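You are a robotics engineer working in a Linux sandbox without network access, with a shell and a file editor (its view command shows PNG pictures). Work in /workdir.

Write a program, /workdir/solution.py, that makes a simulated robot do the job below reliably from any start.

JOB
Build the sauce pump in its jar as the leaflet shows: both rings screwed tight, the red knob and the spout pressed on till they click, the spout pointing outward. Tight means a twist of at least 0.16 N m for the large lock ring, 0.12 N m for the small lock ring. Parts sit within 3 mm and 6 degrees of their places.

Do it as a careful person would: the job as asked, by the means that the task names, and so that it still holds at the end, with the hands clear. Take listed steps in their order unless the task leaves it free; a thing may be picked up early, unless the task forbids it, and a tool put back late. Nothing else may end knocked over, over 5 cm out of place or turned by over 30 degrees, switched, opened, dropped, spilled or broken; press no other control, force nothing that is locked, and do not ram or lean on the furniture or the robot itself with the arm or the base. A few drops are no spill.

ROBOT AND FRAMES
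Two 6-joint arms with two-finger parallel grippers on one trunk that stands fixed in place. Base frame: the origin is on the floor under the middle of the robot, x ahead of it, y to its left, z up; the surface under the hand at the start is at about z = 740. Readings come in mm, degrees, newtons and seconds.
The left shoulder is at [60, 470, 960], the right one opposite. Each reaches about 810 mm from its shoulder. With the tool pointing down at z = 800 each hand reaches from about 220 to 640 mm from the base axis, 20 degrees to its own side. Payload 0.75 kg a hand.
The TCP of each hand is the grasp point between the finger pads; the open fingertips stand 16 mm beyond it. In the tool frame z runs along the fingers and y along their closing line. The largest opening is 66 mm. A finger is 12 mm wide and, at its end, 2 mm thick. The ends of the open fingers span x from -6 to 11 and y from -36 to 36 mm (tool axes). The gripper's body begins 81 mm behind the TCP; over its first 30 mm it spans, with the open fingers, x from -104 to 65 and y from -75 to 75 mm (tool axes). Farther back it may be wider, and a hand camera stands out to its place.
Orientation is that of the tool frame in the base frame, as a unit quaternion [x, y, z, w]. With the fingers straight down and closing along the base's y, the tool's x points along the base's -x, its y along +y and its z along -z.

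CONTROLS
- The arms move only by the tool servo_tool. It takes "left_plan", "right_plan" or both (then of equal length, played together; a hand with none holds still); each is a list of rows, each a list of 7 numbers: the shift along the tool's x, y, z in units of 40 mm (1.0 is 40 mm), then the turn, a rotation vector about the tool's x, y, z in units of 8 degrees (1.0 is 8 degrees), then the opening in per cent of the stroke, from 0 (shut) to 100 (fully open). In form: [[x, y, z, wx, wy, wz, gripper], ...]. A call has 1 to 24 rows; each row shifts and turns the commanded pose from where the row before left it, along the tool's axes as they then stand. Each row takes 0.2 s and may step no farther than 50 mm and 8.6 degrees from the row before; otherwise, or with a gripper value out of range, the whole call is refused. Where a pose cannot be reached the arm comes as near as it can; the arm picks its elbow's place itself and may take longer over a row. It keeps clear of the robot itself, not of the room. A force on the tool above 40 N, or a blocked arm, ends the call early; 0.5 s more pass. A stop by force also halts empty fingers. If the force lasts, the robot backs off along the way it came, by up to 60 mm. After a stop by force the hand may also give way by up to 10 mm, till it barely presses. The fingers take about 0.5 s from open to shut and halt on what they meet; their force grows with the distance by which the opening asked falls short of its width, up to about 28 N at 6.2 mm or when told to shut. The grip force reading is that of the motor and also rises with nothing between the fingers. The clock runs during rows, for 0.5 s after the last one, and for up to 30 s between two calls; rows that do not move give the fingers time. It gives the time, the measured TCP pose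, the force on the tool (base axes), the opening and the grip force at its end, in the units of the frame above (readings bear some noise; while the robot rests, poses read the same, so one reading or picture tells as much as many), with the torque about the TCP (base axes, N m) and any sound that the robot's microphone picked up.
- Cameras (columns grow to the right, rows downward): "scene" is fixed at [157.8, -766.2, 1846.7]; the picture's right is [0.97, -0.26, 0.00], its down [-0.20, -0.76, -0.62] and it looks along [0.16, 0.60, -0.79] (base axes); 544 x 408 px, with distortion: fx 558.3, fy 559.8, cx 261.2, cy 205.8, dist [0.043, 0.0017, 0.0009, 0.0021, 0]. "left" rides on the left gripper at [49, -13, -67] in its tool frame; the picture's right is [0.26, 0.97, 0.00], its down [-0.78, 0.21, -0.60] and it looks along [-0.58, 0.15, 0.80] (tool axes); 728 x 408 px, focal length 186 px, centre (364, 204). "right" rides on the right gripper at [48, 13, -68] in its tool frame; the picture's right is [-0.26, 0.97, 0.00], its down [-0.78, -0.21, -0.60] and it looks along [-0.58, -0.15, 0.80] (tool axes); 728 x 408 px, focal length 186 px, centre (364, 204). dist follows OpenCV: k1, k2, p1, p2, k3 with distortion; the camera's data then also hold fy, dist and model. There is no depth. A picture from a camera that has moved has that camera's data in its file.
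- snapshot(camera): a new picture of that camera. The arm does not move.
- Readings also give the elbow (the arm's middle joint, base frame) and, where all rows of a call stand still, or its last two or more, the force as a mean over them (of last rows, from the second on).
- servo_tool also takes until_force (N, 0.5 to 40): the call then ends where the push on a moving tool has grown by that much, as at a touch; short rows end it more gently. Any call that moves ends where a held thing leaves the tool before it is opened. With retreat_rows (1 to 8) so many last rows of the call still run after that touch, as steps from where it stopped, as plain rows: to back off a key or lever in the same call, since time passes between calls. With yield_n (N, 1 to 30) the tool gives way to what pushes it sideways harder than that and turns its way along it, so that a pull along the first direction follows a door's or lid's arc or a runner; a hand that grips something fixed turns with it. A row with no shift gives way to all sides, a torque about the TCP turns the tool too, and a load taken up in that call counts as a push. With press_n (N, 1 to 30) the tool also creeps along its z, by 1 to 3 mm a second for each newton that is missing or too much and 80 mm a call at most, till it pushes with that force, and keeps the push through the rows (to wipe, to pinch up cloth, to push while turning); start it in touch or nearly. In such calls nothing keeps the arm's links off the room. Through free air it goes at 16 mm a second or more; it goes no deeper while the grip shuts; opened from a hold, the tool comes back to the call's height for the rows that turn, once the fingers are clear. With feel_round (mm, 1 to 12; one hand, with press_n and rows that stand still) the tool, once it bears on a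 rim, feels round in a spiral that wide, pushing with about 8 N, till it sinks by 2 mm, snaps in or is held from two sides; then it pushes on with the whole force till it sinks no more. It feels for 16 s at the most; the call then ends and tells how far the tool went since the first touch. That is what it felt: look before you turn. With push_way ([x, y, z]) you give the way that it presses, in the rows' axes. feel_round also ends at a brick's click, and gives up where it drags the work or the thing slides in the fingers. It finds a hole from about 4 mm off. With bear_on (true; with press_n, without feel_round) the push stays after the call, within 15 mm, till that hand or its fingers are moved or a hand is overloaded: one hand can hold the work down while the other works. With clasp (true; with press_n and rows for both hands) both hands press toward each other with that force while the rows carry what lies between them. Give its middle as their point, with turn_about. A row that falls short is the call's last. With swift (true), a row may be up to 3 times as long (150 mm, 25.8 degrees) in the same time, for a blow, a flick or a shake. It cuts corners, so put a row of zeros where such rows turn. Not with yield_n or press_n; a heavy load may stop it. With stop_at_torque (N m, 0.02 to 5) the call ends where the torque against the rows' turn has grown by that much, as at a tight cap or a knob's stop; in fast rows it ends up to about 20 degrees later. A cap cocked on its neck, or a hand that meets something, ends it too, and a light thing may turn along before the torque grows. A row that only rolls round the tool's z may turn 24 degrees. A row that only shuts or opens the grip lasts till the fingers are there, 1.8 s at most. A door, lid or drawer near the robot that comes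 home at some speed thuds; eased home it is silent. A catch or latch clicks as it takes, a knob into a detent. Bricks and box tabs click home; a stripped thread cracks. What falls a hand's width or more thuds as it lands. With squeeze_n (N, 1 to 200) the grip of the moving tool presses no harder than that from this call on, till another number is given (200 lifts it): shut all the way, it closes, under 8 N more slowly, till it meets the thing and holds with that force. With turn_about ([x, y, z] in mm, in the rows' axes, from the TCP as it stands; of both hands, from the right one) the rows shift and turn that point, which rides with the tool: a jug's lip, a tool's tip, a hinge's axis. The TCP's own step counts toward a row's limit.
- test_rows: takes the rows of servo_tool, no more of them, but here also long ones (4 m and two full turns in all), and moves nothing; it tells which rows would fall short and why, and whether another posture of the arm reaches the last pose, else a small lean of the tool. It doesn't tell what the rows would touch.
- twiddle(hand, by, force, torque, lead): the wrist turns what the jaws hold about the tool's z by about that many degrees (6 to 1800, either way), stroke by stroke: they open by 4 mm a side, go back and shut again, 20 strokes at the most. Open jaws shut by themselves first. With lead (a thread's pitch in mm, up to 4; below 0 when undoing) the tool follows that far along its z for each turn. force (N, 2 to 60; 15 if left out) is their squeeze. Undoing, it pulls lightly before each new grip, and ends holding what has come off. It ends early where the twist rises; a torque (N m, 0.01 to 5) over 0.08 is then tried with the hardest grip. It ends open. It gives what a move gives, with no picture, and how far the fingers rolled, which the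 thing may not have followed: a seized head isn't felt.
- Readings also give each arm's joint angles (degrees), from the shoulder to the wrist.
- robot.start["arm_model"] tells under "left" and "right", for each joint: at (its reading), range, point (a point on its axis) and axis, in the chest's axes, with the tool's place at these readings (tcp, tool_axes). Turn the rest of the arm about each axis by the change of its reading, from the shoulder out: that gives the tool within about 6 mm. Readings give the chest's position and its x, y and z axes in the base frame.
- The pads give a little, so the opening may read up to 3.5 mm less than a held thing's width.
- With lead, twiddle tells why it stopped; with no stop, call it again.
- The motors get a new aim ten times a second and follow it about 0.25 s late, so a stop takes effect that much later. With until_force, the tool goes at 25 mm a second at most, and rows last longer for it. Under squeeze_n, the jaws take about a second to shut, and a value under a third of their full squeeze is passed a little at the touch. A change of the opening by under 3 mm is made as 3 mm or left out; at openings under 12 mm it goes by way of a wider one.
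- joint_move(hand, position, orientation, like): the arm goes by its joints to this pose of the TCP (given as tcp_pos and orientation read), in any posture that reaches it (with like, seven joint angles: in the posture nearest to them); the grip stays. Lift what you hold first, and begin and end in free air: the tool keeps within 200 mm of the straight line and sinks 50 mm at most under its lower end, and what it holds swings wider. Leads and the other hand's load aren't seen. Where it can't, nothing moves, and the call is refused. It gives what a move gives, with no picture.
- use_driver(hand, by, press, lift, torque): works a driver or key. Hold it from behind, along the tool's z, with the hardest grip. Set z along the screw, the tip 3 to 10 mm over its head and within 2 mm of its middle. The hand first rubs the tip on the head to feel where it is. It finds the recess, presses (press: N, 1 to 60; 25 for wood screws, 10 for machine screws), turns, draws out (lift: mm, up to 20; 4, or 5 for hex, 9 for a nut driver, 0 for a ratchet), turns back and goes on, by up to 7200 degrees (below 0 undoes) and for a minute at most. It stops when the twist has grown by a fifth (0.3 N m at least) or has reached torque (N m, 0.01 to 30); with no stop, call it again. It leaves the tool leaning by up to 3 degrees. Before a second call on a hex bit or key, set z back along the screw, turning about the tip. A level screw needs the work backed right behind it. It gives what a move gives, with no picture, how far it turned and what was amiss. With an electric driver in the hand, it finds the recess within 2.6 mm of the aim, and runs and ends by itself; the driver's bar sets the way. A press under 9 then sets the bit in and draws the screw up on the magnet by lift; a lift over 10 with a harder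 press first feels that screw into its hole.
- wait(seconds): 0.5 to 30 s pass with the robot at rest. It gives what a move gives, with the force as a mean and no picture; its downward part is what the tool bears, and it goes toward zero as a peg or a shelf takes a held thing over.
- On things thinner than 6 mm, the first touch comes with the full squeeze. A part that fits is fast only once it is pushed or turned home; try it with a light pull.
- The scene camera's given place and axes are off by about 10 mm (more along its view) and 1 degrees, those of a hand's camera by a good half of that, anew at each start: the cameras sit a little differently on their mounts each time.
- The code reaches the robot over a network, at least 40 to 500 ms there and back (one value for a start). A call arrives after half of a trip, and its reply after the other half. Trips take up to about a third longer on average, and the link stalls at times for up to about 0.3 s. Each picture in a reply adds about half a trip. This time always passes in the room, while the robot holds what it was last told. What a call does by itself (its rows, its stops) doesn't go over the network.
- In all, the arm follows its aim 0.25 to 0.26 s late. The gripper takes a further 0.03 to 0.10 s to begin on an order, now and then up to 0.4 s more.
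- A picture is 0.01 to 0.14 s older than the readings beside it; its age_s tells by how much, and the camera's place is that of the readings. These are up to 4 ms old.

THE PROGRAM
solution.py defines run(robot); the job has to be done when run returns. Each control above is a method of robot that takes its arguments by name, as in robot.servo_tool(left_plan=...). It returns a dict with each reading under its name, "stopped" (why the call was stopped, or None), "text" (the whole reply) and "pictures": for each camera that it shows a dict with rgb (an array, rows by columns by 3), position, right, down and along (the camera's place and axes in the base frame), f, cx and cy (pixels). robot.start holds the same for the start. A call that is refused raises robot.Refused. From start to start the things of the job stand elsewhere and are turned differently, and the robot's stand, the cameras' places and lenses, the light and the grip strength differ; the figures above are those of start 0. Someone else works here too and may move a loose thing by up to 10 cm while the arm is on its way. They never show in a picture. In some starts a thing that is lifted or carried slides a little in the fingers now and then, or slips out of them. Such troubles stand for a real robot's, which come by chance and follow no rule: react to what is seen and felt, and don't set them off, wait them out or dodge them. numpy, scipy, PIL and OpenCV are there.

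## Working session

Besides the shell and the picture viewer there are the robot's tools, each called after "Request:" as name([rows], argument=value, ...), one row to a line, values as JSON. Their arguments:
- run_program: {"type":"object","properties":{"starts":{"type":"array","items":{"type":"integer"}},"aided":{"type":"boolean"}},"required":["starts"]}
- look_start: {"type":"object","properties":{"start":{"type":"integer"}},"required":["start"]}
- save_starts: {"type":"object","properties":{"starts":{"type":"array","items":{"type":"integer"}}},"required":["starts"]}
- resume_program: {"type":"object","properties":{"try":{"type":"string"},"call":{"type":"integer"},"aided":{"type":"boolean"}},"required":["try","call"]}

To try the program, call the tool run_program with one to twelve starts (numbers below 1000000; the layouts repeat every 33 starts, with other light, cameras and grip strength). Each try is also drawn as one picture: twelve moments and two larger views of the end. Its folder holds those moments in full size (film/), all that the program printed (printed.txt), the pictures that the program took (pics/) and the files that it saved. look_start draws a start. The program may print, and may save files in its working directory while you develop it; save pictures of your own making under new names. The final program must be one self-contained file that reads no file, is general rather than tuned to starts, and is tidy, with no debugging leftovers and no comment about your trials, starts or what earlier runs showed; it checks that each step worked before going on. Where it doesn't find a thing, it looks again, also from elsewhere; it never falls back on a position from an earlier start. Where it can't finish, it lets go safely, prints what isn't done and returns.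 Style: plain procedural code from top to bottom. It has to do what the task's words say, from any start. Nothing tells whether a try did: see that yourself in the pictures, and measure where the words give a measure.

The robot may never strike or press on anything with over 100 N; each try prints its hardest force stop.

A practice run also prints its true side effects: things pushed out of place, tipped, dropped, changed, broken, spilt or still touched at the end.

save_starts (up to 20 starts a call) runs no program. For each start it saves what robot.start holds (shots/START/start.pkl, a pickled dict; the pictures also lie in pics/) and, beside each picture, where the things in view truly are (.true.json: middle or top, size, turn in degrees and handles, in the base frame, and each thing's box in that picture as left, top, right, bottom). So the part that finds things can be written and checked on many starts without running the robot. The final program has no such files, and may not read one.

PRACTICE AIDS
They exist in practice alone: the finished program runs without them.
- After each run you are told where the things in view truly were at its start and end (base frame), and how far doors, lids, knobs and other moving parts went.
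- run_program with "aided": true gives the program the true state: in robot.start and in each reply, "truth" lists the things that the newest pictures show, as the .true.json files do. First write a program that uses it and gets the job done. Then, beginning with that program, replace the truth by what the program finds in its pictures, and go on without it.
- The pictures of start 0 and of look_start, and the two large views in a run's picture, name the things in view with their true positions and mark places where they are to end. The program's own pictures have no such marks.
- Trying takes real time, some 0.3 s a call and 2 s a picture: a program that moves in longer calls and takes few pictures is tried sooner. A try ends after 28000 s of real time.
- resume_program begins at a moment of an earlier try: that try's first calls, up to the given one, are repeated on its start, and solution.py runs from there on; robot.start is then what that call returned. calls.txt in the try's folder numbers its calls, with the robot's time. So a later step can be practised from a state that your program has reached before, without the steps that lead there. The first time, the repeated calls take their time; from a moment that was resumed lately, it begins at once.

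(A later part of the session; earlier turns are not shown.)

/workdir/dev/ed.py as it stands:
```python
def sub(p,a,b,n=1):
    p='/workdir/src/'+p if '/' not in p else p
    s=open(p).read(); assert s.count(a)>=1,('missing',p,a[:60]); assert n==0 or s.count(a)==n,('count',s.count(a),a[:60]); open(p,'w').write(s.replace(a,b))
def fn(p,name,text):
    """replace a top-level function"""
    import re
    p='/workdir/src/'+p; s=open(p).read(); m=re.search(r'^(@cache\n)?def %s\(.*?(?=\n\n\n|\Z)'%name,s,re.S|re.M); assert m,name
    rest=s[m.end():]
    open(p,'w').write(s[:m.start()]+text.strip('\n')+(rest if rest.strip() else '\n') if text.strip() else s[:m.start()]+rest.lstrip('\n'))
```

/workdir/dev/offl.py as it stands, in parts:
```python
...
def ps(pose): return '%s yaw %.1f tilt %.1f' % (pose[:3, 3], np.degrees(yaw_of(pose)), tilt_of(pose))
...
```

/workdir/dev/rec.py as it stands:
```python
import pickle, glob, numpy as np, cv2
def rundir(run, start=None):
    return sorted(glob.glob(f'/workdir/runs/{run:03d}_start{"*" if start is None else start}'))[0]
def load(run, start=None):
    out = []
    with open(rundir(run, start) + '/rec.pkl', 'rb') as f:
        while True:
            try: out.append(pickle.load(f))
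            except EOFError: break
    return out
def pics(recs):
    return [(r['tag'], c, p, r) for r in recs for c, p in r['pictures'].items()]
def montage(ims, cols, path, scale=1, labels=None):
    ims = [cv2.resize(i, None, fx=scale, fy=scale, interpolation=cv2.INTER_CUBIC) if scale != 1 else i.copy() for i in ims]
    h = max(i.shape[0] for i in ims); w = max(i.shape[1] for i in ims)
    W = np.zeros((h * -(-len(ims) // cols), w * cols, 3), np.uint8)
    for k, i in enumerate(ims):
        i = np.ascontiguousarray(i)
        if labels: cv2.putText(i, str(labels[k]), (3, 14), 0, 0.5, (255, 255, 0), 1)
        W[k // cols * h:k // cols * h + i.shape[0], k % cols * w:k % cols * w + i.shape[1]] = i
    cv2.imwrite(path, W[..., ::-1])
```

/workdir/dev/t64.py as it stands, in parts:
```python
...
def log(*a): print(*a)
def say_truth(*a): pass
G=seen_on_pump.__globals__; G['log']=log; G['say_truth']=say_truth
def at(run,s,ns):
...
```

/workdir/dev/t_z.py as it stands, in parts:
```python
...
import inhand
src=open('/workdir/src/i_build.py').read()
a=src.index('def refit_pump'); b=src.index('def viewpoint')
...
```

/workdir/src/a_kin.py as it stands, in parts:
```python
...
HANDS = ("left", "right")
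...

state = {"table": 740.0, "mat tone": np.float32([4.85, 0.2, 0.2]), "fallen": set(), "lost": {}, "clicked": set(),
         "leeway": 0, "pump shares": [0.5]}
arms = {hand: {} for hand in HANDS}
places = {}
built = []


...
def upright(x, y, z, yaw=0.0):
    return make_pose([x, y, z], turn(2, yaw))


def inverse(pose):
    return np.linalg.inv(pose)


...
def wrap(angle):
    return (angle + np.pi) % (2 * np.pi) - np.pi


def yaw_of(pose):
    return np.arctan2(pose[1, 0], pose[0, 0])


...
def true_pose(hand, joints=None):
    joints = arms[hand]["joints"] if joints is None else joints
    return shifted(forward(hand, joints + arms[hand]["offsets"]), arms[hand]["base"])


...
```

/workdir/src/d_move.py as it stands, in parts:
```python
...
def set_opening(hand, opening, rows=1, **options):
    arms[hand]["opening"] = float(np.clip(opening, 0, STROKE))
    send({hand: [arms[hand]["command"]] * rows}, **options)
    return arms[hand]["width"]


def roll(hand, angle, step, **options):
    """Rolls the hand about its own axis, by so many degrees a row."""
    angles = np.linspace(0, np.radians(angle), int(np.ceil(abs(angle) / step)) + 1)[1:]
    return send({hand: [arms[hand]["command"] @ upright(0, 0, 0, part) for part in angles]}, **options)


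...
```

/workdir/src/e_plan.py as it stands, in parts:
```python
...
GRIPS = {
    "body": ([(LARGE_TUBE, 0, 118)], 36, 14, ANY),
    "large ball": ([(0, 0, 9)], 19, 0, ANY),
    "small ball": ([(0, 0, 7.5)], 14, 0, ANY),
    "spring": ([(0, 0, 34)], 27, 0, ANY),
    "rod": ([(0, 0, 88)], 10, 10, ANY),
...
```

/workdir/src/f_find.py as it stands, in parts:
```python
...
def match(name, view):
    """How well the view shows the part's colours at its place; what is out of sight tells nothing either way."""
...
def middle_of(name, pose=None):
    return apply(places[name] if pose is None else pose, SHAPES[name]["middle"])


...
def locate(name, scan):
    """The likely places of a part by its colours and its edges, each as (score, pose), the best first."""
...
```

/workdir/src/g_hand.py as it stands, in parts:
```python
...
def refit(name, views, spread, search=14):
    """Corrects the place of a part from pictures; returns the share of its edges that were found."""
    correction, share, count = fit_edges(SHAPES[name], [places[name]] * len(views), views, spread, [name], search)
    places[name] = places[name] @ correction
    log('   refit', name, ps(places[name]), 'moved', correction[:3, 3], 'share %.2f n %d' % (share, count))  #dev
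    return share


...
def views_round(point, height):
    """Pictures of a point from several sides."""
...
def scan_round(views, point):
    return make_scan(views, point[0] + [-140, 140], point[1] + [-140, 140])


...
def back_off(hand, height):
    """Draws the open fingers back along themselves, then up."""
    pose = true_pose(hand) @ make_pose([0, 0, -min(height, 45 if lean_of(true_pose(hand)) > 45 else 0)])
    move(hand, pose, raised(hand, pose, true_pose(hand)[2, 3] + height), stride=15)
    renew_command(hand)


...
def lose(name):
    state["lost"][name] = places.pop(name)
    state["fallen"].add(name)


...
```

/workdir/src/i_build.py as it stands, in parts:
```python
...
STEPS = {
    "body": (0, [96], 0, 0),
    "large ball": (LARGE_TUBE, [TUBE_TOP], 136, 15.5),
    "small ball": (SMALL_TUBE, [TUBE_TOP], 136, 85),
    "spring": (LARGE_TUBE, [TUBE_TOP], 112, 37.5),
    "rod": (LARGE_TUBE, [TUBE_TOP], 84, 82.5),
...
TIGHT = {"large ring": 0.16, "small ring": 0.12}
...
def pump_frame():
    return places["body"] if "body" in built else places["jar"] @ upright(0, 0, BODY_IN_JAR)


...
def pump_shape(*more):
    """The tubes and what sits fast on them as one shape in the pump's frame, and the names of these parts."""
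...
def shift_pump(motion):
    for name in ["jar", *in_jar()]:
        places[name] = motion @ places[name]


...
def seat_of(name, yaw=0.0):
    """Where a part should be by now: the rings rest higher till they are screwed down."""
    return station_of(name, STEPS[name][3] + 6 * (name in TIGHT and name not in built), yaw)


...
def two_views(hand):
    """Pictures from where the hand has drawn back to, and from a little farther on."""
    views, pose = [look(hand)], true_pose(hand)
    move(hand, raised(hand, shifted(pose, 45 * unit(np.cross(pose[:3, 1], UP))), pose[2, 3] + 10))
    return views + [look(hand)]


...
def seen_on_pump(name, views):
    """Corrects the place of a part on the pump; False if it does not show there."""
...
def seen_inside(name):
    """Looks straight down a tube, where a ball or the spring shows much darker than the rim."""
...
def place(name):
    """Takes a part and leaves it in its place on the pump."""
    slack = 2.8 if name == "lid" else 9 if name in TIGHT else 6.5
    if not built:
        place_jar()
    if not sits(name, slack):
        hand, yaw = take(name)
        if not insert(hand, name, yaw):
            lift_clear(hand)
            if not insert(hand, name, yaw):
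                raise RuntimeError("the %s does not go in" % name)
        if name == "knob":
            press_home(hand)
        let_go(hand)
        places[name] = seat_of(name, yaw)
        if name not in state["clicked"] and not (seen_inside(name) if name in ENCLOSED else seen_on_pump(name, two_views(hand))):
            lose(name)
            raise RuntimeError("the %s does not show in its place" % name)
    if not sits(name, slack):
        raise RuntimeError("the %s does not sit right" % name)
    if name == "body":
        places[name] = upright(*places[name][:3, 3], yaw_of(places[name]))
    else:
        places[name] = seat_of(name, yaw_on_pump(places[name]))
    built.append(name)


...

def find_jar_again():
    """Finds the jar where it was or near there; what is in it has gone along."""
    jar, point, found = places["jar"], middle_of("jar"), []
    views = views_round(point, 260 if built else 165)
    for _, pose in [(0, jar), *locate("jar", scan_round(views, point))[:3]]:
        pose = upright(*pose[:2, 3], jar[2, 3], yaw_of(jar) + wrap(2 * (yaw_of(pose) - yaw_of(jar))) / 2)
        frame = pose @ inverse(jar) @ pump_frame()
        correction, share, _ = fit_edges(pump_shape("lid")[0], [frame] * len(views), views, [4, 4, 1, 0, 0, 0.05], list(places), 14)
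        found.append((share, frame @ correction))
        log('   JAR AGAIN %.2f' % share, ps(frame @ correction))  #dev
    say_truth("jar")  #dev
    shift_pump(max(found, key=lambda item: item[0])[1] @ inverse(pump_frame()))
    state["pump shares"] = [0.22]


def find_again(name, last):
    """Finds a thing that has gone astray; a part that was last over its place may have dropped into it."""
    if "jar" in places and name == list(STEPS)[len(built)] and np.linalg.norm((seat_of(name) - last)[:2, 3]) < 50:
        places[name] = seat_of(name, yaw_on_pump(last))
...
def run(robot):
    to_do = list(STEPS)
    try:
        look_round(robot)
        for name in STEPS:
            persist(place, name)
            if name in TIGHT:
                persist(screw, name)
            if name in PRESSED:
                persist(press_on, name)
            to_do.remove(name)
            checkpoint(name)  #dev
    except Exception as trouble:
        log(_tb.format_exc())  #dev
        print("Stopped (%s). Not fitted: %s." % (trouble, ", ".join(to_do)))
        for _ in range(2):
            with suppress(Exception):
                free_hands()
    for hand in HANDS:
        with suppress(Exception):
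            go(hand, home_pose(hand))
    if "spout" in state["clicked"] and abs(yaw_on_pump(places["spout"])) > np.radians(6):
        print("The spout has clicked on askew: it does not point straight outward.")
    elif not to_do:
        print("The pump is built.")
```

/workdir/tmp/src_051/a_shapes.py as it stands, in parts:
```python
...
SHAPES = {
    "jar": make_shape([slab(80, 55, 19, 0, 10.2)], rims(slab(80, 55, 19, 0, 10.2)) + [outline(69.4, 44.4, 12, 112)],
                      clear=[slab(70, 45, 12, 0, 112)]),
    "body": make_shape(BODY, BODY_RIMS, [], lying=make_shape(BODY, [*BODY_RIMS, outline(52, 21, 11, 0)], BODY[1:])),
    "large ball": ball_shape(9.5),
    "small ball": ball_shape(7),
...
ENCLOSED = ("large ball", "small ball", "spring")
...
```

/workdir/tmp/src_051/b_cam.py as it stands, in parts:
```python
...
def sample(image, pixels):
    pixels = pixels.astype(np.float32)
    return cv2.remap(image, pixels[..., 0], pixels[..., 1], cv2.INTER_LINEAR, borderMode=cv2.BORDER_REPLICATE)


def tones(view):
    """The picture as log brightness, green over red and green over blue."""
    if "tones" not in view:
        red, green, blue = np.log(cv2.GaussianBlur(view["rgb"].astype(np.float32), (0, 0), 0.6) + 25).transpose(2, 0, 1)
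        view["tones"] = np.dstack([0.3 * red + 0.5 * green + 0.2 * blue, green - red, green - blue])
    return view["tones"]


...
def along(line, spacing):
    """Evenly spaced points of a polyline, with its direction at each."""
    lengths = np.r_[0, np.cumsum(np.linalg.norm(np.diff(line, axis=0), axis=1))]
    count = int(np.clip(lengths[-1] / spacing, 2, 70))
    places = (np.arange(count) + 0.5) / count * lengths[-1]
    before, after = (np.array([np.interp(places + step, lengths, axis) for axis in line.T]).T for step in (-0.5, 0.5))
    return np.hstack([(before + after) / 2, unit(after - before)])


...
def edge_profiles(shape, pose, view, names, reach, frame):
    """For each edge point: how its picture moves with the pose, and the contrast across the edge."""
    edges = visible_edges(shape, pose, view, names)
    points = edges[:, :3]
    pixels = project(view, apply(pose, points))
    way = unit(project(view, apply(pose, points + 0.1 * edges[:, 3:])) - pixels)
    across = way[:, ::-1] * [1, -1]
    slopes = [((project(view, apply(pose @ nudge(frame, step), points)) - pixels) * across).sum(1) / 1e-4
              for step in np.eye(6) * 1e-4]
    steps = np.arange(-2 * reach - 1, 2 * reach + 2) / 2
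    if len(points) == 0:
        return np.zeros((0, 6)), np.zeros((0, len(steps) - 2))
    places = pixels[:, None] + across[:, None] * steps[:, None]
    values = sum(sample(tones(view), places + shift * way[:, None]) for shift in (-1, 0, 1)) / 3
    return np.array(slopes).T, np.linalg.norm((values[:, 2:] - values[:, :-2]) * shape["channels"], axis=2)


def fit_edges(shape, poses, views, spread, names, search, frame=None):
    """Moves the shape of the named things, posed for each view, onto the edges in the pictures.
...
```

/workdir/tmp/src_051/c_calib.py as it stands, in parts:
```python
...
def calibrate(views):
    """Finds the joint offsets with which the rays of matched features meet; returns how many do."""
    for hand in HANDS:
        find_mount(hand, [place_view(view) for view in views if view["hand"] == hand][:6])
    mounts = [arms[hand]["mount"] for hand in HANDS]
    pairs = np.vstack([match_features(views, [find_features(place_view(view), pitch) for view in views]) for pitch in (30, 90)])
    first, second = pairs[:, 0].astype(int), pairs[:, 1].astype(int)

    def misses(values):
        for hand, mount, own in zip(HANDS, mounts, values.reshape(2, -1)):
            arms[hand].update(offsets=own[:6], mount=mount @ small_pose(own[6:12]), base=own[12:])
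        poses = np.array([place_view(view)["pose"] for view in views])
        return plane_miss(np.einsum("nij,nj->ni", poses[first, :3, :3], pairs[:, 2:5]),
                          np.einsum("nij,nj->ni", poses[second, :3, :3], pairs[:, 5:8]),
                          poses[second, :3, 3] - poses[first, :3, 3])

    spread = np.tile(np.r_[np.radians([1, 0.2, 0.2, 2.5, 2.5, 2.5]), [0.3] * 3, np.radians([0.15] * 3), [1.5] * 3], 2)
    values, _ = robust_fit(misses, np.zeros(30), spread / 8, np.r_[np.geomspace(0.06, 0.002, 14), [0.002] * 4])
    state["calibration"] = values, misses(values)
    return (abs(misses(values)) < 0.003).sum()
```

```bash
cd /workdir/dev; cat > t70.py <<'E'
import sys
from offl import *
for run,start in [(53,s) for s in (175,200,203,182,184,176)]:
    R=load(run,start)
    print('==',start)
    for r in R:
        name,kw=r['call']
        if 'stop_at_torque' in kw:
            h='left' if 'left_plan' in kw else 'right'
            p=np.array(kw[h+'_plan'])
            print(r['n'],r['tag'][6:11],'rows',len(p),'deg %.0f'%(p[:,5].sum()*8),'mom',r[h+'_moment'],'w',r[h+'_grip_width'],'ff',r[h+'_finger_force'],'pos',np.round(r[h+'_tcp_pos'],1),(r['stopped'] or '')[:60])
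E
python3 t70.py | cut -c1-190
```

```text
== 175
462 large rows 20 deg 320 mom [-0.02, 0.0, 0.08] w 46.1 ff 18.5 pos [321.9  46.6 896.5] 
469 large rows 20 deg 320 mom [-0.15, -0.06, 0.09] w 47.5 ff 19.1 pos [322.   46.2 896.2] 
477 large rows 20 deg 320 mom [-0.09, -0.14, -0.01] w 46.6 ff 17.0 pos [323.5  45.8 895.3] 
483 large rows 2 deg 22 mom [0.02, -0.07, 0.04] w 46.6 ff 19.3 pos [323.2  46.2 899.3] 
484 large rows 24 deg 95 mom [0.01, -0.1, 0.32] w 46.6 ff 19.3 pos [323.7  45.2 898.6] 
485 large rows 24 deg 95 mom [0.08, -0.02, 0.57] w 45.5 ff 19.0 pos [328.5  51.8 897.5] 
486 large rows 24 deg 95 mom [-0.08, -0.11, -0.02] w 0.0 ff 19.6 pos [350.7  57.8 899.6] stopped in row 14 (left hand): the held thing left the tool;
497 large rows 24 deg 96 mom [-0.07, 0.05, -0.03] w 46.3 ff 19.0 pos [324.3  46.4 897.8] stopped in row 3 (left hand): the torque grew by the amount 
566 small rows 17 deg 260 mom [0.26, -0.14, 0.02] w 32.0 ff 18.4 pos [327.2 -25.7 888. ] 
572 small rows 17 deg 260 mom [0.06, -0.03, 0.01] w 32.9 ff 17.5 pos [326.2 -24.8 893.5] 
580 small rows 17 deg 260 mom [0.05, -0.05, 0.04] w 32.2 ff 16.0 pos [328.1 -26.1 888. ] 
587 small rows 13 deg 202 mom [0.2, 0.0, 0.04] w 32.8 ff 17.7 pos [326.6 -25.8 890.8] 
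588 small rows 15 deg 58 mom [0.05, 0.03, 0.0] w 32.8 ff 18.0 pos [326.5 -26.  890.6] 
593 small rows 24 deg 96 mom [0.23, -0.16, -0.1] w 32.2 ff 18.5 pos [329.  -26.2 892. ] stopped in row 15 (right hand): the torque grew by the amoun
== 200
549 large rows 20 deg 320 mom [-0.1, -0.22, 0.04] w 47.5 ff 19.1 pos [ 388.9 -273.   897.1] 
554 large rows 20 deg 320 mom [0.09, 0.02, 0.0] w 46.2 ff 18.4 pos [ 388.9 -272.3  900.2] 
559 large rows 20 deg 320 mom [-0.04, 0.18, 0.02] w 47.3 ff 19.3 pos [ 387.4 -272.9  900.1] 
565 large rows 2 deg 21 mom [-0.03, 0.09, 0.04] w 47.5 ff 20.1 pos [ 388.6 -272.7  900.8] 
566 large rows 24 deg 96 mom [-0.04, 0.23, 0.11] w 46.4 ff 18.9 pos [ 388.4 -273.2  901.1] 
567 large rows 24 deg 96 mom [-0.09, -0.13, -0.03] w 46.4 ff 19.3 pos [ 388.8 -273.5  901.1] stopped in row 7 (right hand): the torque grew by the amount
619 small rows 9 deg 140 mom [-0.07, -0.12, 0.01] w 33.0 ff 18.2 pos [ 454.2 -274.2  889. ] 
625 small rows 9 deg 140 mom [0.07, 0.01, 0.09] w 32.1 ff 18.6 pos [ 454.7 -273.5  890. ] 
631 small rows 9 deg 140 mom [-0.12, 0.08, 0.04] w 33.0 ff 18.7 pos [ 454.1 -274.2  889.1] 
637 small rows 9 deg 140 mom [0.06, -0.07, 0.03] w 33.0 ff 18.9 pos [ 455.1 -273.6  889. ] 
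642 small rows 9 deg 140 mom [0.02, -0.04, 0.04] w 32.1 ff 18.5 pos [ 454.4 -273.9  890.8] 
647 small rows 9 deg 140 mom [0.09, -0.14, -0.02] w 33.0 ff 18.8 pos [ 456.  -272.5  889.5] 
652 small rows 9 deg 140 mom [0.03, -0.09, 0.07] w 32.8 ff 18.1 pos [ 454.5 -273.2  888.9] 
657 small rows 1 deg 4 mom [-0.03, 0.02, 0.02] w 32.3 ff 18.5 pos [ 454.7 -274.1  889.6] 
658 small rows 24 deg 96 mom [0.13, -0.07, 0.22] w 32.3 ff 18.1 pos [ 453.8 -273.9  889.7] 
659 small rows 10 deg 40 mom [0.01, -0.03, 0.22] w 29.5 ff 18.0 pos [ 451.1 -277.7  889.5] 
664 small rows 24 deg 96 mom [0.16, -0.04, -0.14] w 32.1 ff 18.1 pos [ 456.6 -273.3  890.9] stopped in row 4 (right hand): the torque grew by the amount
== 203
421 large rows 20 deg 320 mom [0.04, -0.07, 0.07] w 46.5 ff 17.8 pos [323.2  20.1 894.3] 
426 large rows 20 deg 320 mom [0.0, -0.18, 0.05] w 46.8 ff 17.2 pos [323.7  19.8 896.7] 
432 large rows 20 deg 320 mom [0.24, 0.0, 0.08] w 47.7 ff 20.8 pos [323.6  19.4 899. ] 
441 large rows 2 deg 22 mom [0.06, -0.13, 0.03] w 46.2 ff 18.9 pos [323.1  18.9 895.6] 
442 large rows 24 deg 96 mom [-0.09, -0.09, 0.19] w 46.2 ff 18.1 pos [323.   19.8 895.7] 
443 large rows 24 deg 96 mom [0.1, -0.04, -0.11] w 46.8 ff 19.8 pos [323.   19.7 895.6] stopped in row 7 (left hand): the torque grew by the amount 
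503 small rows 17 deg 270 mom [-0.1, 0.14, 0.01] w 32.2 ff 18.0 pos [315.5 -50.1 891.4] 
508 small rows 17 deg 270 mom [-0.02, 0.0, 0.05] w 32.2 ff 18.7 pos [314.9 -48.4 894.5] 
513 small rows 17 deg 270 mom [0.01, 0.21, 0.02] w 32.2 ff 18.6 pos [316.5 -49.1 889.7] 
519 small rows 11 deg 173 mom [-0.05, -0.1, 0.0] w 32.2 ff 18.9 pos [315.5 -48.6 894.7] 
520 small rows 24 deg 94 mom [-0.06, 0.0, 0.19] w 32.2 ff 18.5 pos [315.2 -48.5 894.9] 
521 small rows 1 deg 4 mom [-0.1, 0.16, 0.2] w 32.2 ff 18.4 pos [315.2 -48.4 894.9] 
527 small rows 24 deg 95 mom [-0.22, -0.01, -0.11] w 32.2 ff 17.1 pos [316.4 -50.3 892.3] stopped in row 3 (right hand): the torque grew by the amount
== 182
397 large rows 20 deg 320 mom [-0.17, 0.06, 0.0] w 47.5 ff 19.4 pos [333.2 117.8 895.7] 
403 large rows 20 deg 320 mom [0.13, -0.13, 0.04] w 46.1 ff 18.7 pos [333.  117.8 896.8] 
409 large rows 20 deg 320 mom [0.02, -0.1, 0.06] w 47.4 ff 19.8 pos [331.7 119.5 897.9] 
415 large rows 2 deg 22 mom [0.0, -0.07, 0.06] w 47.1 ff 18.6 pos [333.  118.2 898.4] 
416 large rows 24 deg 95 mom [-0.15, -0.06, 0.2] w 46.1 ff 18.4 pos [334.6 117.4 897.9] 
417 large rows 24 deg 95 mom [-0.08, 0.08, -0.03] w 46.1 ff 18.5 pos [334.6 117.5 897.8] stopped in row 6 (left hand): the torque grew by the amount 
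465 small rows 13 deg 200 mom [0.02, -0.12, 0.05] w 32.2 ff 17.5 pos [276.1  88.8 887. ] 
471 small rows 13 deg 200 mom [-0.13, -0.04, -0.01] w 32.9 ff 18.0 pos [275.7  88.9 890.2] 
476 small rows 13 deg 200 mom [-0.03, -0.08, 0.04] w 33.0 ff 19.2 pos [275.3  88.6 887.7] 
481 small rows 13 deg 200 mom [0.15, -0.15, 0.0] w 32.2 ff 17.9 pos [276.3  88.4 888.5] 
486 small rows 12 deg 181 mom [-0.14, 0.04, 0.07] w 33.0 ff 18.1 pos [276.7  89.  889. ] 
487 small rows 5 deg 19 mom [0.03, 0.12, 0.07] w 33.0 ff 18.1 pos [276.5  89.1 888.9] 
492 small rows 24 deg 96 mom [-0.22, -0.18, -0.1] w 32.2 ff 19.3 pos [276.5  88.2 888.4] stopped in row 21 (left hand): the torque grew by the amount
== 184
535 large rows 20 deg 320 mom [0.04, -0.1, 0.02] w 46.2 ff 18.3 pos [320.1  47.1 894.2] 
542 large rows 20 deg 320 mom [-0.04, -0.11, 0.02] w 47.5 ff 19.4 pos [321.3  46.9 896.1] 
548 large rows 20 deg 320 mom [0.15, -0.03, 0.04] w 46.7 ff 17.7 pos [319.5  48.3 896.5] 
553 large rows 2 deg 22 mom [-0.14, -0.2, 0.03] w 46.5 ff 20.1 pos [319.6  47.6 898. ] 
554 large rows 24 deg 95 mom [-0.01, -0.01, 0.25] w 46.5 ff 19.7 pos [319.8  47.8 897.2] 
555 large rows 24 deg 95 mom [0.16, 0.05, -0.05] w 47.7 ff 19.8 pos [319.4  47.3 897.1] stopped in row 6 (left hand): the torque grew by the amount 
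603 small rows 17 deg 260 mom [-0.14, 0.1, 0.01] w 32.7 ff 18.1 pos [318.3 -20.2 891.4] 
608 small rows 17 deg 260 mom [0.08, 0.06, 0.0] w 33.1 ff 18.3 pos [318.7 -19.8 891.5] 
614 small rows 17 deg 260 mom [0.02, 0.11, 0.01] w 32.1 ff 18.6 pos [317.5 -18.4 894. ] 
622 small rows 13 deg 201 mom [-0.07, -0.02, 0.06] w 33.1 ff 17.8 pos [318.2 -19.9 891.2] 
623 small rows 15 deg 59 mom [-0.21, 0.16, 0.02] w 33.1 ff 17.9 pos [318.9 -20.4 890.7] 
629 small rows 24 deg 96 mom [-0.02, 0.01, -0.09] w 32.1 ff 19.4 pos [319.8 -19.5 893.2] stopped in row 13 (right hand): the torque grew by the amoun
== 176
481 large rows 20 deg 320 mom [0.21, -0.04, 0.04] w 46.8 ff 18.9 pos [321.9  95.6 895.7] 
486 large rows 20 deg 320 mom [-0.18, -0.05, 0.07] w 47.5 ff 19.8 pos [323.3  95.5 896.5] 
491 large rows 20 deg 320 mom [0.2, -0.07, 0.09] w 46.1 ff 18.1 pos [321.9  96.7 896.2] 
496 large rows 2 deg 21 mom [-0.12, -0.1, 0.03] w 47.5 ff 20.5 pos [322.5  95.7 898.2] 
497 large rows 24 deg 96 mom [0.06, 0.13, 0.32] w 47.5 ff 20.0 pos [324.   94.4 897.5] 
498 large rows 24 deg 96 mom [-0.09, -0.02, -0.12] w 46.8 ff 21.1 pos [323.3  94.3 897.4] stopped in row 11 (left hand): the torque grew by the amount
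550 small rows 10 deg 150 mom [0.06, -0.01, 0.02] w 32.2 ff 18.5 pos [321.6  28.4 885.9] 
555 small rows 10 deg 150 mom [0.0, 0.0, 0.02] w 32.2 ff 18.9 pos [322.1  28.9 888.3] 
560 small rows 10 deg 150 mom [-0.09, -0.07, 0.0] w 32.2 ff 18.7 pos [321.9  29.4 888.7] 
566 small rows 10 deg 150 mom [-0.09, 0.1, 0.04] w 32.2 ff 19.4 pos [321.1  28.2 888.8] 
572 small rows 10 deg 150 mom [0.11, -0.12, 0.01] w 32.2 ff 18.6 pos [322.2  28.  888.3] 
578 small rows 10 deg 150 mom [-0.1, -0.06, 0.03] w 32.2 ff 18.3 pos [322.5  28.9 889.8] 
583 small rows 6 deg 84 mom [-0.01, 0.02, 0.05] w 32.2 ff 18.0 pos [321.3  28.1 889.6] 
584 small rows 17 deg 66 mom [0.06, 0.11, 0.03] w 32.2 ff 18.2 pos [320.9  29.7 890. ] 
590 small rows 24 deg 95 mom [-0.12, 0.01, -0.08] w 32.2 ff 18.5 pos [321.1  29.1 887.4] stopped in row 8 (left hand): the torque grew by the amount 
```

```bash
cd /workdir; grep -h -B1 "TROUBLE the jar" runs/053_start*/log.txt | grep pump | sed 's/.*moved//' ; cat dev/t64.py | head -30; cat dev/offl.py | head -30; cat dev/ed.py
```

```text
 [-5.49  1.51  0.9 ] share 0.15 n 111
 [ 0.01 -1.18 -3.37] share 0.27 n 170
 [4.6  0.48 0.13] share 0.12 n 92
 [ 1.9  -3.25  2.67] share 0.08 n 327
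 [-1.62 -5.56  0.76] share 0.15 n 216
 [-2.29 -7.85  0.05] share 0.10 n 233
 [3.43 6.57 0.33] share 0.13 n 137
 [ 0.98  2.35 -0.6 ] share 0.09 n 275
 [2.6  3.13 0.47] share 0.04 n 216
 [ 0.03 -0.09 -0.91] share 0.25 n 249
 [0.81 1.54 0.08] share 0.21 n 32
 [ 2.27 -1.26  0.78] share 0.13 n 291
 [-1.88 -4.    0.4 ] share 0.12 n 98
 [ 1.86 -2.57 -0.61] share 0.16 n 140
 [-1.47  3.11  0.51] share 0.10 n 62
 [-0.9  -6.08  0.72] share 0.08 n 258
 [ 4.24 -1.4  -0.53] share 0.10 n 126
 [4.22 1.37 1.23] share 0.18 n 113
 [1.   3.23 0.5 ] share 0.08 n 214
 [4.34 5.42 0.42] share 0.08 n 233
 [ 2.21 -1.53 -0.32] share 0.10 n 132
 [ 6.64 -0.83 -1.58] share 0.17 n 210
 [-0.94  2.45 -0.2 ] share 0.10 n 333
 [-5.43 -2.69  0.01] share 0.11 n 151
 [ 4.61  3.78 -0.76] share 0.12 n 226
 [3.45 5.75 0.51] share 0.08 n 178
from offl import *
def log(*a): print(*a)
def say_truth(*a): pass
G=seen_on_pump.__globals__; G['log']=log; G['say_truth']=say_truth
def at(run,s,ns):
    R=load(run,s); rob=_Rob() if False else None
    class Rob: pass
    rob=Rob(); rob.start=R[0]; places.clear(); built.clear(); start_arms(rob)
    import glob
    cks=sorted(glob.glob(rundir(run,s)+'/ck_*.pkl'),key=lambda p:int(p.split('_')[-1][:-4])); st=pickle.load(open(cks[0],'rb'))[0]; state.update(st)
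    V=[]
    for n in ns:
        r=R[n]; q=next(x for x in R[n::-1] if 'clock' in x)
        for h in HANDS: arms[h].update(r['arms'][h])
        places.clear(); places.update(r['places']); built[:]=r['built']; take_readings(q)
        h=next(iter(r['pictures'])); V.append(view_of(h,r['pictures'][h]))
    return V
if __name__=='__main__':
    for run,s,ns,name in ((44,116,(317,319),'large ring'),(47,124,(499,501),'large ring'),(47,127,(283,285),'lid'),(47,122,(357,359),'large ring')):
        V=at(run,s,ns); print(run,s,seen_on_pump(name,V), sits(name,9))
import sys, time, os; sys.path.insert(0,'/workdir/dev')
from rec import *
import glob
for _f in sorted(glob.glob('/workdir/src/[a-y]_*.py')): exec(compile(open(_f).read(),_f,'exec'),globals())
np.set_printoptions(precision=2, suppress=True, linewidth=200)
def old_views(R, usecam=False):
    out=[]; last=None
    for h in HANDS:
        arms[h].update(shoulder=np.array([60.,470 if h=='left' else -470,960]),offsets=np.zeros(6),base=np.zeros(3))
        arms[h]['given mount']=arms[h]['mount']=inverse(read_pose(R[0],h))@camera_pose(R[0]['pictures'][h])
        ms=[inverse(read_pose(R[i-1],h))@camera_pose(r['pictures'][h]) for i,r in enumerate(R) if i and h in r['pictures'] and 'clock' in R[i-1]]
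        arms[h]['given mount']=arms[h]['mount']=make_pose(np.median([m[:3,3] for m in ms],0),Rotation.from_matrix([m[:3,:3] for m in ms]).mean().as_matrix())
    for r in R:
        if 'clock' in r: last=r
        for h,p in r['pictures'].items():
            if h=='scene': continue
            T=camera_pose(p)@inverse(arms[h]['given mount'])
            if not usecam: T[:3,3]=last[h+'_tcp_pos']
            out.append(place_view(dict(hand=h,rgb=p['rgb'],f=p['f'],centre=np.array([p['cx']-.5,p['cy']-.5]),joints=joints_for(h,T),tag=r['tag'],things={},truth=r.get('truth'),width=last[h+'_grip_width'])))
    return out
def check_marks(V,truth):
    E=[]
    for t in truth:
        if t['name'] not in ('portion collar','plunger knob','guide bush'): continue
        c=np.array(t['centre']); c[2]=np.mean(t['foot_top_z']); A=np.zeros((3,3));b=np.zeros(3);n=0
        for v in V:
            im=v['rgb'].astype(float); r,g,bl=im[...,0],im[...,1],im[...,2]
            m={'portion collar':(r>g*1.02)&(g>bl*1.9)&(g>r*.6)&(r>60),'plunger knob':(r>1.7*g)&(r>50),'guide bush':(bl>g*1.15)&(bl>1.5*r)&(bl>30)}[t['name']]
            u=project(v,c); k,lab,st,ce=cv2.connectedComponentsWithStats(m.astype(np.uint8))
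            if k<2 or not(30<u[0]<700 and 20<u[1]<150): continue
def sub(p,a,b,n=1):
    p='/workdir/src/'+p if '/' not in p else p
    s=open(p).read(); assert s.count(a)>=1,('missing',p,a[:60]); assert n==0 or s.count(a)==n,('count',s.count(a),a[:60]); open(p,'w').write(s.replace(a,b))
def fn(p,name,text):
    """replace a top-level function"""
    import re
    p='/workdir/src/'+p; s=open(p).read(); m=re.search(r'^(@cache\n)?def %s\(.*?(?=\n\n\n|\Z)'%name,s,re.S|re.M); assert m,name
    rest=s[m.end():]
    open(p,'w').write(s[:m.start()]+text.strip('\n')+(rest if rest.strip() else '\n') if text.strip() else s[:m.start()]+rest.lstrip('\n'))
```

```bash
cd /workdir; cp -r src tmp/src_053; cd dev; cat > _e.py <<'E'
from ed import *
fn('i_build.py','stroke','''
def twist_on(hand):
    return state["reply"][hand + "_moment"][2]


def roll_to_stop(hand, name, arc, free):
    """Rolls the hand by the arc, slowly beyond the free part of it; True if the twist has ended that."""
    for angle, step in [(free, 16), *((part, 4) for part in np.diff([*np.arange(free, arc, 64), arc]))]:
        growth = 1.4 * TIGHT[name] - np.clip(twist_on(hand) - 0.06, 0, TIGHT[name])
        if angle and (roll(hand, angle, step, stop_at_torque=float(growth)) or twist_on(hand) > 1.15 * TIGHT[name]):
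            return True
    return False


def stroke(hand, name, arc, free):
    """Turns a ring by up to the arc and rolls back open; returns how far it turned and whether it took the full twist."""
    before, middle, tight = arms[hand]["joints"][5], true_pose(hand)[:3, 3], False
    if abs(set_opening(hand, 0, squeeze_n=20) - GRIPS[name][1]) > 5:
        raise RuntimeError("the %s is not between the fingers" % name)
    stopped = roll_to_stop(hand, name, arc, free)
    log('   stroke %.0f' % np.degrees(arms[hand]["joints"][5] - before), stopped and 'stopped', 'moment', state["reply"][hand + "_moment"], arms[hand]["force"], arms[hand]["width"]); say_truth(name, 'jar')  #dev
    if stopped:
        set_opening(hand, 0, squeeze_n=200)
    for _ in range(16 if stopped else 0):
        # Fingers that slip on a tight ring walk the hand off it.
        if tight or np.linalg.norm((true_pose(hand)[:3, 3] - middle)[:2]) > 4:
            break
        roll(hand, 1.5, 1)
        log('   more %.1f' % np.degrees(arms[hand]["joints"][5] - before), state["reply"][hand + "_moment"], true_pose(hand)[:3, 3] - middle)  #dev
        tight = twist_on(hand) > 1.8 * TIGHT[name]
    turned = np.degrees(arms[hand]["joints"][5] - before)
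    set_opening(hand, GRIPS[name][1] + 10)
    if np.linalg.norm((true_pose(hand)[:3, 3] - middle)[:2]) > 2.5:
        back_off(hand, 28)
    roll(hand, -turned, 23)
    return turned, tight
''')
sub('i_build.py','''        places[name] = seat_of(name, yaw)
        if name not in state["clicked"] and not (seen_inside(name) if name in ENCLOSED else seen_on_pump(name, two_views(hand))):
            lose(name)
            raise RuntimeError("the %s does not show in its place" % name)
''','''        state["lost"][name] = places[name] = seat_of(name, yaw)
        if name not in state["clicked"] and not (seen_inside(name) if name in ENCLOSED else seen_on_pump(name, two_views(hand))):
            lose(name)
            raise RuntimeError("the %s does not show in its place" % name)
        del state["lost"][name]
''')
fn('i_build.py','find_jar_again','''
def find_jar_again():
    """Finds the jar where it was or near there; what is in it has gone along."""
    jar, point, (shape, _) = places["jar"], middle_of("jar"), pump_shape("lid")
    views, random = views_round(point, 260 if built else 165), np.random.default_rng(0)
    guesses = [upright(*pose[:2, 3], jar[2, 3], yaw_of(jar) + wrap(2 * (yaw_of(pose) - yaw_of(jar))) / 2) @ inverse(jar) @ pump_frame()
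               for _, pose in [(0, jar), *locate("jar", scan_round(views, point))[:3]]]
    best, found = 0, pump_frame()
    for count in range(len(guesses) + 16):
        frame = guesses[count] if count < len(guesses) else found @ upright(*random.normal(0, [8, 8, 0, 0.15]))
        correction, share, _ = fit_edges(shape, [frame] * len(views), views, [4, 4, 1, 0, 0, 0.05], list(places), 14)
        if share > best:
            best, found = share, frame @ correction
            log('   JAR AGAIN %d %.2f' % (count, share), ps(found))  #dev
    say_truth("jar")  #dev
    shift_pump(found @ inverse(pump_frame()))
    state["pump shares"] = [0.22]
''')
E
python3 _e.py; cat > t71.py <<'E'
from t64 import *
import time
for s in (203,175,200,182,184,176):
    R=load(53,s)
    L=[l for l in open(rundir(53,s)+'/log.txt') if 'JAR AGAIN' in l]
    for n in sorted({int(l.split('#')[1].split()[0]) for l in L}):
        ns=[r['n'] for r in R[:n+1] if r['call'][0]=='snapshot'][-4:]
        V=at(53,s,ns); G['views_round']=lambda *a:V
        G['log']=lambda *a:OUT.append(a); OUT=[]
        t=time.time(); find_jar_again(); tr=[x for x in R[n].get('truth') or [] if x['name']=='pump jar']
        print(s,n,len(built),[o[0][13:] for o in OUT],OUT[-1][1],tr and (tr[0]['centre'],tr[0]['yaw']),'%.1fs'%(time.time()-t))
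E
grep -n "def ps" t64.py offl.py; python3 t71.py 2>&1 | cut -c1-200
```

```text
offl.py:69:def ps(pose): return '%s yaw %.1f tilt %.1f' % (pose[:3, 3], np.degrees(yaw_of(pose)), tilt_of(pose))
203 194 2 ['0 0.09', '1 0.42', '4 0.44', '5 0.44', '6 0.45', '8 0.45', '9 0.46'] [318.68 -23.35 757.31] yaw -91.3 tilt 0.0 ([318.0, -19.0, 796.0], -90.0) 1.3s
203 348 6 ['0 0.23', '1 0.38', '10 0.38'] [320.79 -23.02 754.52] yaw -90.3 tilt 0.0 ([319.0, -16.0, 796.0], -89.0) 1.8s
203 495 9 ['0 0.09', '2 0.14', '3 0.18', '4 0.19', '5 0.44', '6 0.44', '10 0.44', '11 0.44', '13 0.44'] [319.81 -20.62 757.37] yaw -90.5 tilt 0.0 ([319.0, -16.0, 796.0], -89.0) 2.9s
203 571 9 ['0 0.18', '1 0.40', '5 0.40', '6 0.40', '8 0.40', '9 0.40', '10 0.41'] [319.67 -21.34 757.21] yaw -91.0 tilt 0.0 ([319.0, -16.0, 796.0], -89.0) 2.6s
203 675 12 ['0 0.20', '1 0.37', '5 0.37', '6 0.37', '19 0.37'] [319.35 -21.28 757.05] yaw -90.8 tilt 0.0 ([319.0, -16.0, 796.0], -89.0) 2.7s
203 745 12 ['0 0.16', '1 0.29', '5 0.30', '6 0.31', '9 0.31', '17 0.31'] [320.1  -23.35 754.71] yaw -90.7 tilt 0.0 ([319.0, -16.0, 796.0], -89.0) 2.7s
175 198 2 ['0 0.24', '1 0.46', '4 0.47', '5 0.48', '6 0.48', '8 0.48', '9 0.48', '10 0.48', '11 0.48', '12 0.48'] [326.24   1.41 758.12] yaw -82.4 tilt 0.0 ([324.0, 5.0, 796.0], -82.0) 1.3s
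175 337 5 ['0 0.30', '1 0.30', '4 0.31', '11 0.31', '12 0.31'] [324.46   7.41 757.79] yaw -81.1 tilt 0.0 ([324.0, 9.0, 796.0], -81.0) 1.2s
175 375 6 ['0 0.12', '1 0.42', '4 0.43', '10 0.43'] [325.55   6.7  756.59] yaw -82.5 tilt 0.0 ([324.0, 9.0, 796.0], -81.0) 1.8s
175 556 9 ['0 0.41', '1 0.41', '4 0.42', '5 0.42'] [327.11   5.71 756.85] yaw -83.4 tilt 0.0 ([325.0, 8.0, 796.0], -82.0) 2.8s
175 699 12 ['0 0.18', '1 0.39', '4 0.40', '5 0.40'] [327.3    5.04 756.54] yaw -83.6 tilt 0.0 ([325.0, 8.0, 796.0], -82.0) 2.7s
175 772 12 ['0 0.18', '1 0.37', '4 0.37', '6 0.37', '10 0.37', '14 0.37', '18 0.37'] [327.27   4.7  757.3 ] yaw -83.6 tilt 0.0 ([325.0, 8.0, 796.0], -82.0) 3.4s
200 209 3 ['0 0.30', '1 0.46', '4 0.47', '5 0.47', '8 0.47', '10 0.47'] [ 419.34 -279.17  757.83] yaw -1.4 tilt 0.0 ([420.0, -275.0, 796.0], 0.0) 1.9s
200 369 5 ['0 0.13', '1 0.44', '4 0.44', '5 0.44', '6 0.44', '11 0.45'] [ 416.86 -280.06  757.78] yaw -1.9 tilt 0.0 ([420.0, -275.0, 796.0], 0.0) 1.8s
200 541 8 ['0 0.18', '1 0.39', '6 0.39'] [ 417.82 -280.43  757.98] yaw -1.4 tilt 0.0 ([419.0, -275.0, 796.0], 0.0) 3.0s
200 707 9 ['0 0.19', '1 0.34', '4 0.34', '5 0.34', '6 0.35', '9 0.35'] [ 419.64 -279.78  757.38] yaw -1.7 tilt 0.0 ([419.0, -275.0, 796.0], 0.0) 2.7s
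182 199 3 ['0 0.43', '1 0.43', '4 0.43'] [306.87  96.74 756.52] yaw -152.0 tilt 0.0 ([305.0, 99.0, 796.0], -151.0) 1.3s
182 282 5 ['0 0.39', '1 0.41', '4 0.42', '6 0.42', '9 0.42'] [306.73  97.06 757.23] yaw -152.0 tilt 0.0 ([305.0, 99.0, 796.0], -151.0) 1.3s
182 389 8 ['0 0.12', '1 0.28', '4 0.29', '6 0.29'] [306.18  96.22 755.8 ] yaw -152.7 tilt 0.0 ([305.0, 99.0, 796.0], -151.0) 2.4s
182 539 9 ['0 0.08', '1 0.28', '4 0.28', '19 0.28'] [307.03  96.6  755.91] yaw -153.1 tilt 0.0 ([305.0, 99.0, 796.0], -151.0) 2.6s
184 93 0 ['0 0.38', '10 0.38'] [ 485.79 -131.84  757.68] yaw 94.2 tilt 0.0 ([487.0, -128.0, 796.0], -85.0) 1.6s
184 258 3 ['0 0.33', '1 0.48'] [318.29  11.51 755.75] yaw -86.8 tilt 0.0 ([320.0, 14.0, 796.0], -87.0) 1.3s
184 362 5 ['0 0.18', '1 0.38', '4 0.39', '6 0.42', '8 0.43', '9 0.44'] [319.33  11.45 758.37] yaw -87.0 tilt 0.0 ([320.0, 14.0, 796.0], -87.0) 1.3s
184 434 6 ['0 0.43', '1 0.43', '4 0.43', '6 0.43', '18 0.43'] [319.92  14.33 755.04] yaw -85.5 tilt 0.0 ([319.0, 18.0, 796.0], -85.0) 1.8s
184 527 8 ['0 0.17', '1 0.43', '4 0.43', '5 0.43', '13 0.43'] [319.75  14.02 755.61] yaw -85.1 tilt 0.0 ([319.0, 18.0, 796.0], -85.0) 2.8s
184 673 9 ['0 0.20', '1 0.41', '4 0.42', '5 0.42', '12 0.42', '14 0.42'] [319.    14.01 755.21] yaw -86.4 tilt 0.0 ([319.0, 18.0, 796.0], -85.0) 2.7s
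176 131 0 ['0 0.45', '4 0.45'] [319.58  58.43 755.6 ] yaw 90.3 tilt 0.0 ([318.0, 62.0, 796.0], 91.0) 2.0s
176 246 3 ['0 0.12', '1 0.49', '4 0.49', '5 0.50', '12 0.50'] [318.9   57.36 754.78] yaw -88.9 tilt 0.0 ([318.0, 62.0, 796.0], 91.0) 1.9s
176 357 5 ['0 0.35', '1 0.50', '4 0.51'] [319.89  56.91 754.6 ] yaw -90.1 tilt 0.0 ([318.0, 62.0, 796.0], 91.0) 1.3s
176 473 8 ['0 0.15', '1 0.49', '4 0.49', '5 0.49', '6 0.49', '8 0.49'] [318.29  58.49 755.32] yaw -89.2 tilt 0.0 ([318.0, 63.0, 796.0], 90.0) 2.5s
176 636 9 ['0 0.18', '1 0.47', '4 0.47', '5 0.47', '17 0.47'] [318.41  57.23 755.4 ] yaw -90.8 tilt 0.0 ([318.0, 63.0, 796.0], 90.0) 2.7s
```

```bash
cd /workdir; python3 - <<'E'
import os,re,collections
last={}
for d in sorted(os.listdir('runs')):
    m=re.match(r'(\d+)_start(\d+)',d)
    if m and int(m[1])>=41: last.setdefault(int(m[2])%33,[]).append(int(m[1]))
for k in sorted(range(33),key=lambda k:max(last.get(k,[0]))): print(k,last.get(k),end='; ')
E
echo; cat src/[a-y]_*.py | grep -v '#dev' | awk 'length>130' | wc -l; cat src/[a-y]_*.py | grep -v '#dev' | awk 'length>140' | wc -l; python3 -m pyflakes --version; python3 -m black --version; grep -n '"calibration"\|'"'calibration'" -r dev/*.py | cut -c1-80 | head
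```

```text
0 [41]; 7 [41]; 12 [42, 43]; 18 [42, 43]; 14 [44]; 15 [45]; 16 [45]; 20 [45]; 22 [45]; 13 [45, 46]; 26 [47]; 27 [47]; 28 [47]; 23 [47, 48]; 9 [44, 49]; 25 [47, 48, 49]; 29 [49]; 30 [49]; 31 [49]; 32 [49]; 1 [41, 50]; 4 [42, 50]; 6 [42, 43, 50]; 3 [45, 50, 51]; 8 [42, 43, 46, 51]; 21 [42, 43, 51]; 24 [47, 51]; 2 [42, 50, 51, 52, 53]; 5 [41, 50, 51, 52, 53]; 10 [44, 52, 53]; 11 [42, 43, 52, 53]; 17 [44, 46, 52, 53]; 19 [44, 52, 53]; 
24
5
dev/t60.py:7:    v,m=s['calibration']
dev/t8.py:5:    n=calibrate(V); print(s,n,len(state['calibration'][1]),round(tim
python3.13: No module named pyflakes
python3.13: No module named black
```

```bash
cd /workdir/dev; cat > _e.py <<'E'
from ed import *
sub('a_kin.py','''state = {"table": 740.0, "mat tone": np.float32([4.85, 0.2, 0.2]), "fallen": set(), "lost": {}, "clicked": set(),
         "leeway": 0, "pump shares": [0.5]}
arms = {hand: {} for hand in HANDS}
places = {}
built = []
''','''# What is known during a run: about the room, about each arm, where each thing is, and which parts are built in.
state = {}
arms = {hand: {} for hand in HANDS}
places = {}
built = []


def start_afresh():
    for known in (state, places, built):
        known.clear()
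    state.update({"table": 740.0, "mat tone": np.float32([4.85, 0.2, 0.2]), "fallen": set(), "lost": {}, "clicked": set(),
                  "leeway": 0, "pump shares": [0.5]})
start_afresh()  #dev
''')
sub('i_build.py','''    to_do = list(STEPS)
    try:
''','''    start_afresh()
    to_do = list(STEPS)
    try:
''')
sub('c_calib.py','''    state["calibration"] = values, misses(values)
''','')
sub('g_hand.py','''    correction, share, count = fit_edges(SHAPES[name], [places[name]] * len(views), views, spread, [name], search)''','''    correction, share, _ = fit_edges(SHAPES[name], [places[name]] * len(views), views, spread, [name], search)''')
sub('g_hand.py',''''share %.2f n %d' % (share, count))  #dev
    return share''',''''share %.2f n %d' % (share, _))  #dev
    return share''')
sub('b_cam.py','''    places = (np.arange(count) + 0.5) / count * lengths[-1]
    before, after = (np.array([np.interp(places + step,''','''    marks = (np.arange(count) + 0.5) / count * lengths[-1]
    before, after = (np.array([np.interp(marks + step,''')
sub('b_cam.py','''    places = pixels[:, None] + across[:, None] * steps[:, None]
    values = sum(sample(tones(view), places + shift''','''    probes = pixels[:, None] + across[:, None] * steps[:, None]
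    values = sum(sample(tones(view), probes + shift''')
E
python3 _e.py; cat > final.sh <<'E'
#!/bin/sh
cd /workdir; cat src/[a-y]_*.py | grep -v '#dev' | python3 -c "
import sys,re
s=re.sub(r'\n{4,}','\n\n\n',sys.stdin.read()); s=re.sub(r'\n+# -{20}',lambda m:'\n\n\n# '+'-'*20,s); sys.stdout.write(s.rstrip('\n')+'\n')" > ${1:-solution.py}; python3 -m py_compile ${1:-solution.py}
E
chmod +x final.sh; ./final.sh tmp/final.py; cat > lint.py <<'E'
import ast,sys,builtins,symtable,re
src=open(sys.argv[1]).read(); T=ast.parse(src)
top=set()
for n in T.body:
    if isinstance(n,(ast.FunctionDef,)): top.add(n.name)
    elif isinstance(n,(ast.Import,ast.ImportFrom)): top|={a.asname or a.name for a in n.names}
    elif isinstance(n,ast.Assign): top|={x.id for t in n.targets for x in ast.walk(t) if isinstance(x,ast.Name)}
loads=[x.id for x in ast.walk(T) if isinstance(x,ast.Name) and isinstance(x.ctx,ast.Load)]
print('unused top',[n for n in top if n not in loads])
for f in T.body:
    if isinstance(f,ast.FunctionDef):
        st={x.id for x in ast.walk(f) if isinstance(x,ast.Name) and isinstance(x.ctx,ast.Store)}|{a.arg for x in ast.walk(f) if isinstance(x,ast.arguments) for a in x.args+[b for b in (x.vararg,x.kwarg) if b]}|{x.name for x in ast.walk(f) if isinstance(x,ast.FunctionDef) and x is not f}|{x.name for x in ast.walk(f) if isinstance(x,ast.ExceptHandler) and x.name}
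        ld={x.id for x in ast.walk(f) if isinstance(x,ast.Name) and isinstance(x.ctx,ast.Load)}
        if st-ld-{'_'}: print(f.name,'unused',st-ld-{'_'})
        if ld-st-top-set(dir(builtins)): print(f.name,'UNDEFINED',ld-st-top-set(dir(builtins)))
        if st&top: print(f.name,'shadows',st&top)
for i,l in enumerate(src.split('\n'),1):
    if len(l)>int(sys.argv[2]): print(i,len(l),l.strip()[:60])
print(len(src.split('\n')),'lines')
E
python3 lint.py ../tmp/final.py 130
```

```text
unused top ['pixel_rays']
pointing shadows {'roll'}
visible_edges shadows {'place'}
fit_edges shadows {'search'}
match_features shadows {'likeness'}
hover_rise shadows {'place'}
pull_for shadows {'place'}
plan shadows {'place'}
refit shadows {'search'}
refit_pump shadows {'search'}
viewpoint shadows {'place'}
free_arc shadows {'run'}
286 133 PALM = [block((28, 66), (-34, 34), (-81, -56)), block((-104,
447 135 guess = np.linalg.solve(slopes.T @ (slopes * weights[:, None
463 138 correction, share, _ = fit_edges(shape, [view["tool"] @ star
582 132 reply = state["robot"].joint_move(hand=hand, position=pose[:
656 131 """Moves the hands through true poses, {hand: [pose, ...]}, 
752 131 rings = [low + share * (high - low) for share in np.linspace
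819 138 free = min(free, gap(apply(inverse(load), points), shape["bu
935 138 if all(min(gap(apply(inverse(pose), points), SHAPES[name]["b
1059 133 (beside([(0, 0, 18), (0, 0, 28)], 5), 1 - MAT - 0.7 * METAL)
1111 131 groups = [[pose for rest in group for pose in turns_of(rest,
1117 136 groups = [[shifted(pose, height * UP) for height in heights 
1207 143 return any(np.mean(depth_in(apply(inverse(places[other]), co
1488 136 return next((other for other in loose_neighbours(name, 2) if
1492 133 """Lists of poses for the part, lying in one of these ways o
1522 139 tolls = [plan(onward, pose)["cost"] if onward else sum(plan(
1595 140 cost = sum(pose_cost(hand, shifted(jar, share * shift) @ gra
1596 136 best = min(best, (cost + (lean / 32) ** 2 + max(abs(aside) -
1603 132 clouds = {"clutter": state["clutter"], **{name: apply(pose, 
1748 152 correction, share, count = fit_edges(shape, [frame] * len(vi
1765 141 things = {name: (tool @ arm["grip"] if name == arm["load"] e
1797 144 settle(hand, tool_for(hand, station_of(name, gate + 5, yaw))
1821 143 move(hand, *(tool_for(hand, middle @ upright(5 * size * np.c
1863 137 return [turned @ nudge(make_pose(SHAPES[name]["middle"]), [0
2126 135 guesses = [upright(*pose[:2, 3], jar[2, 3], yaw_of(jar) + wr
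2210 lines
```

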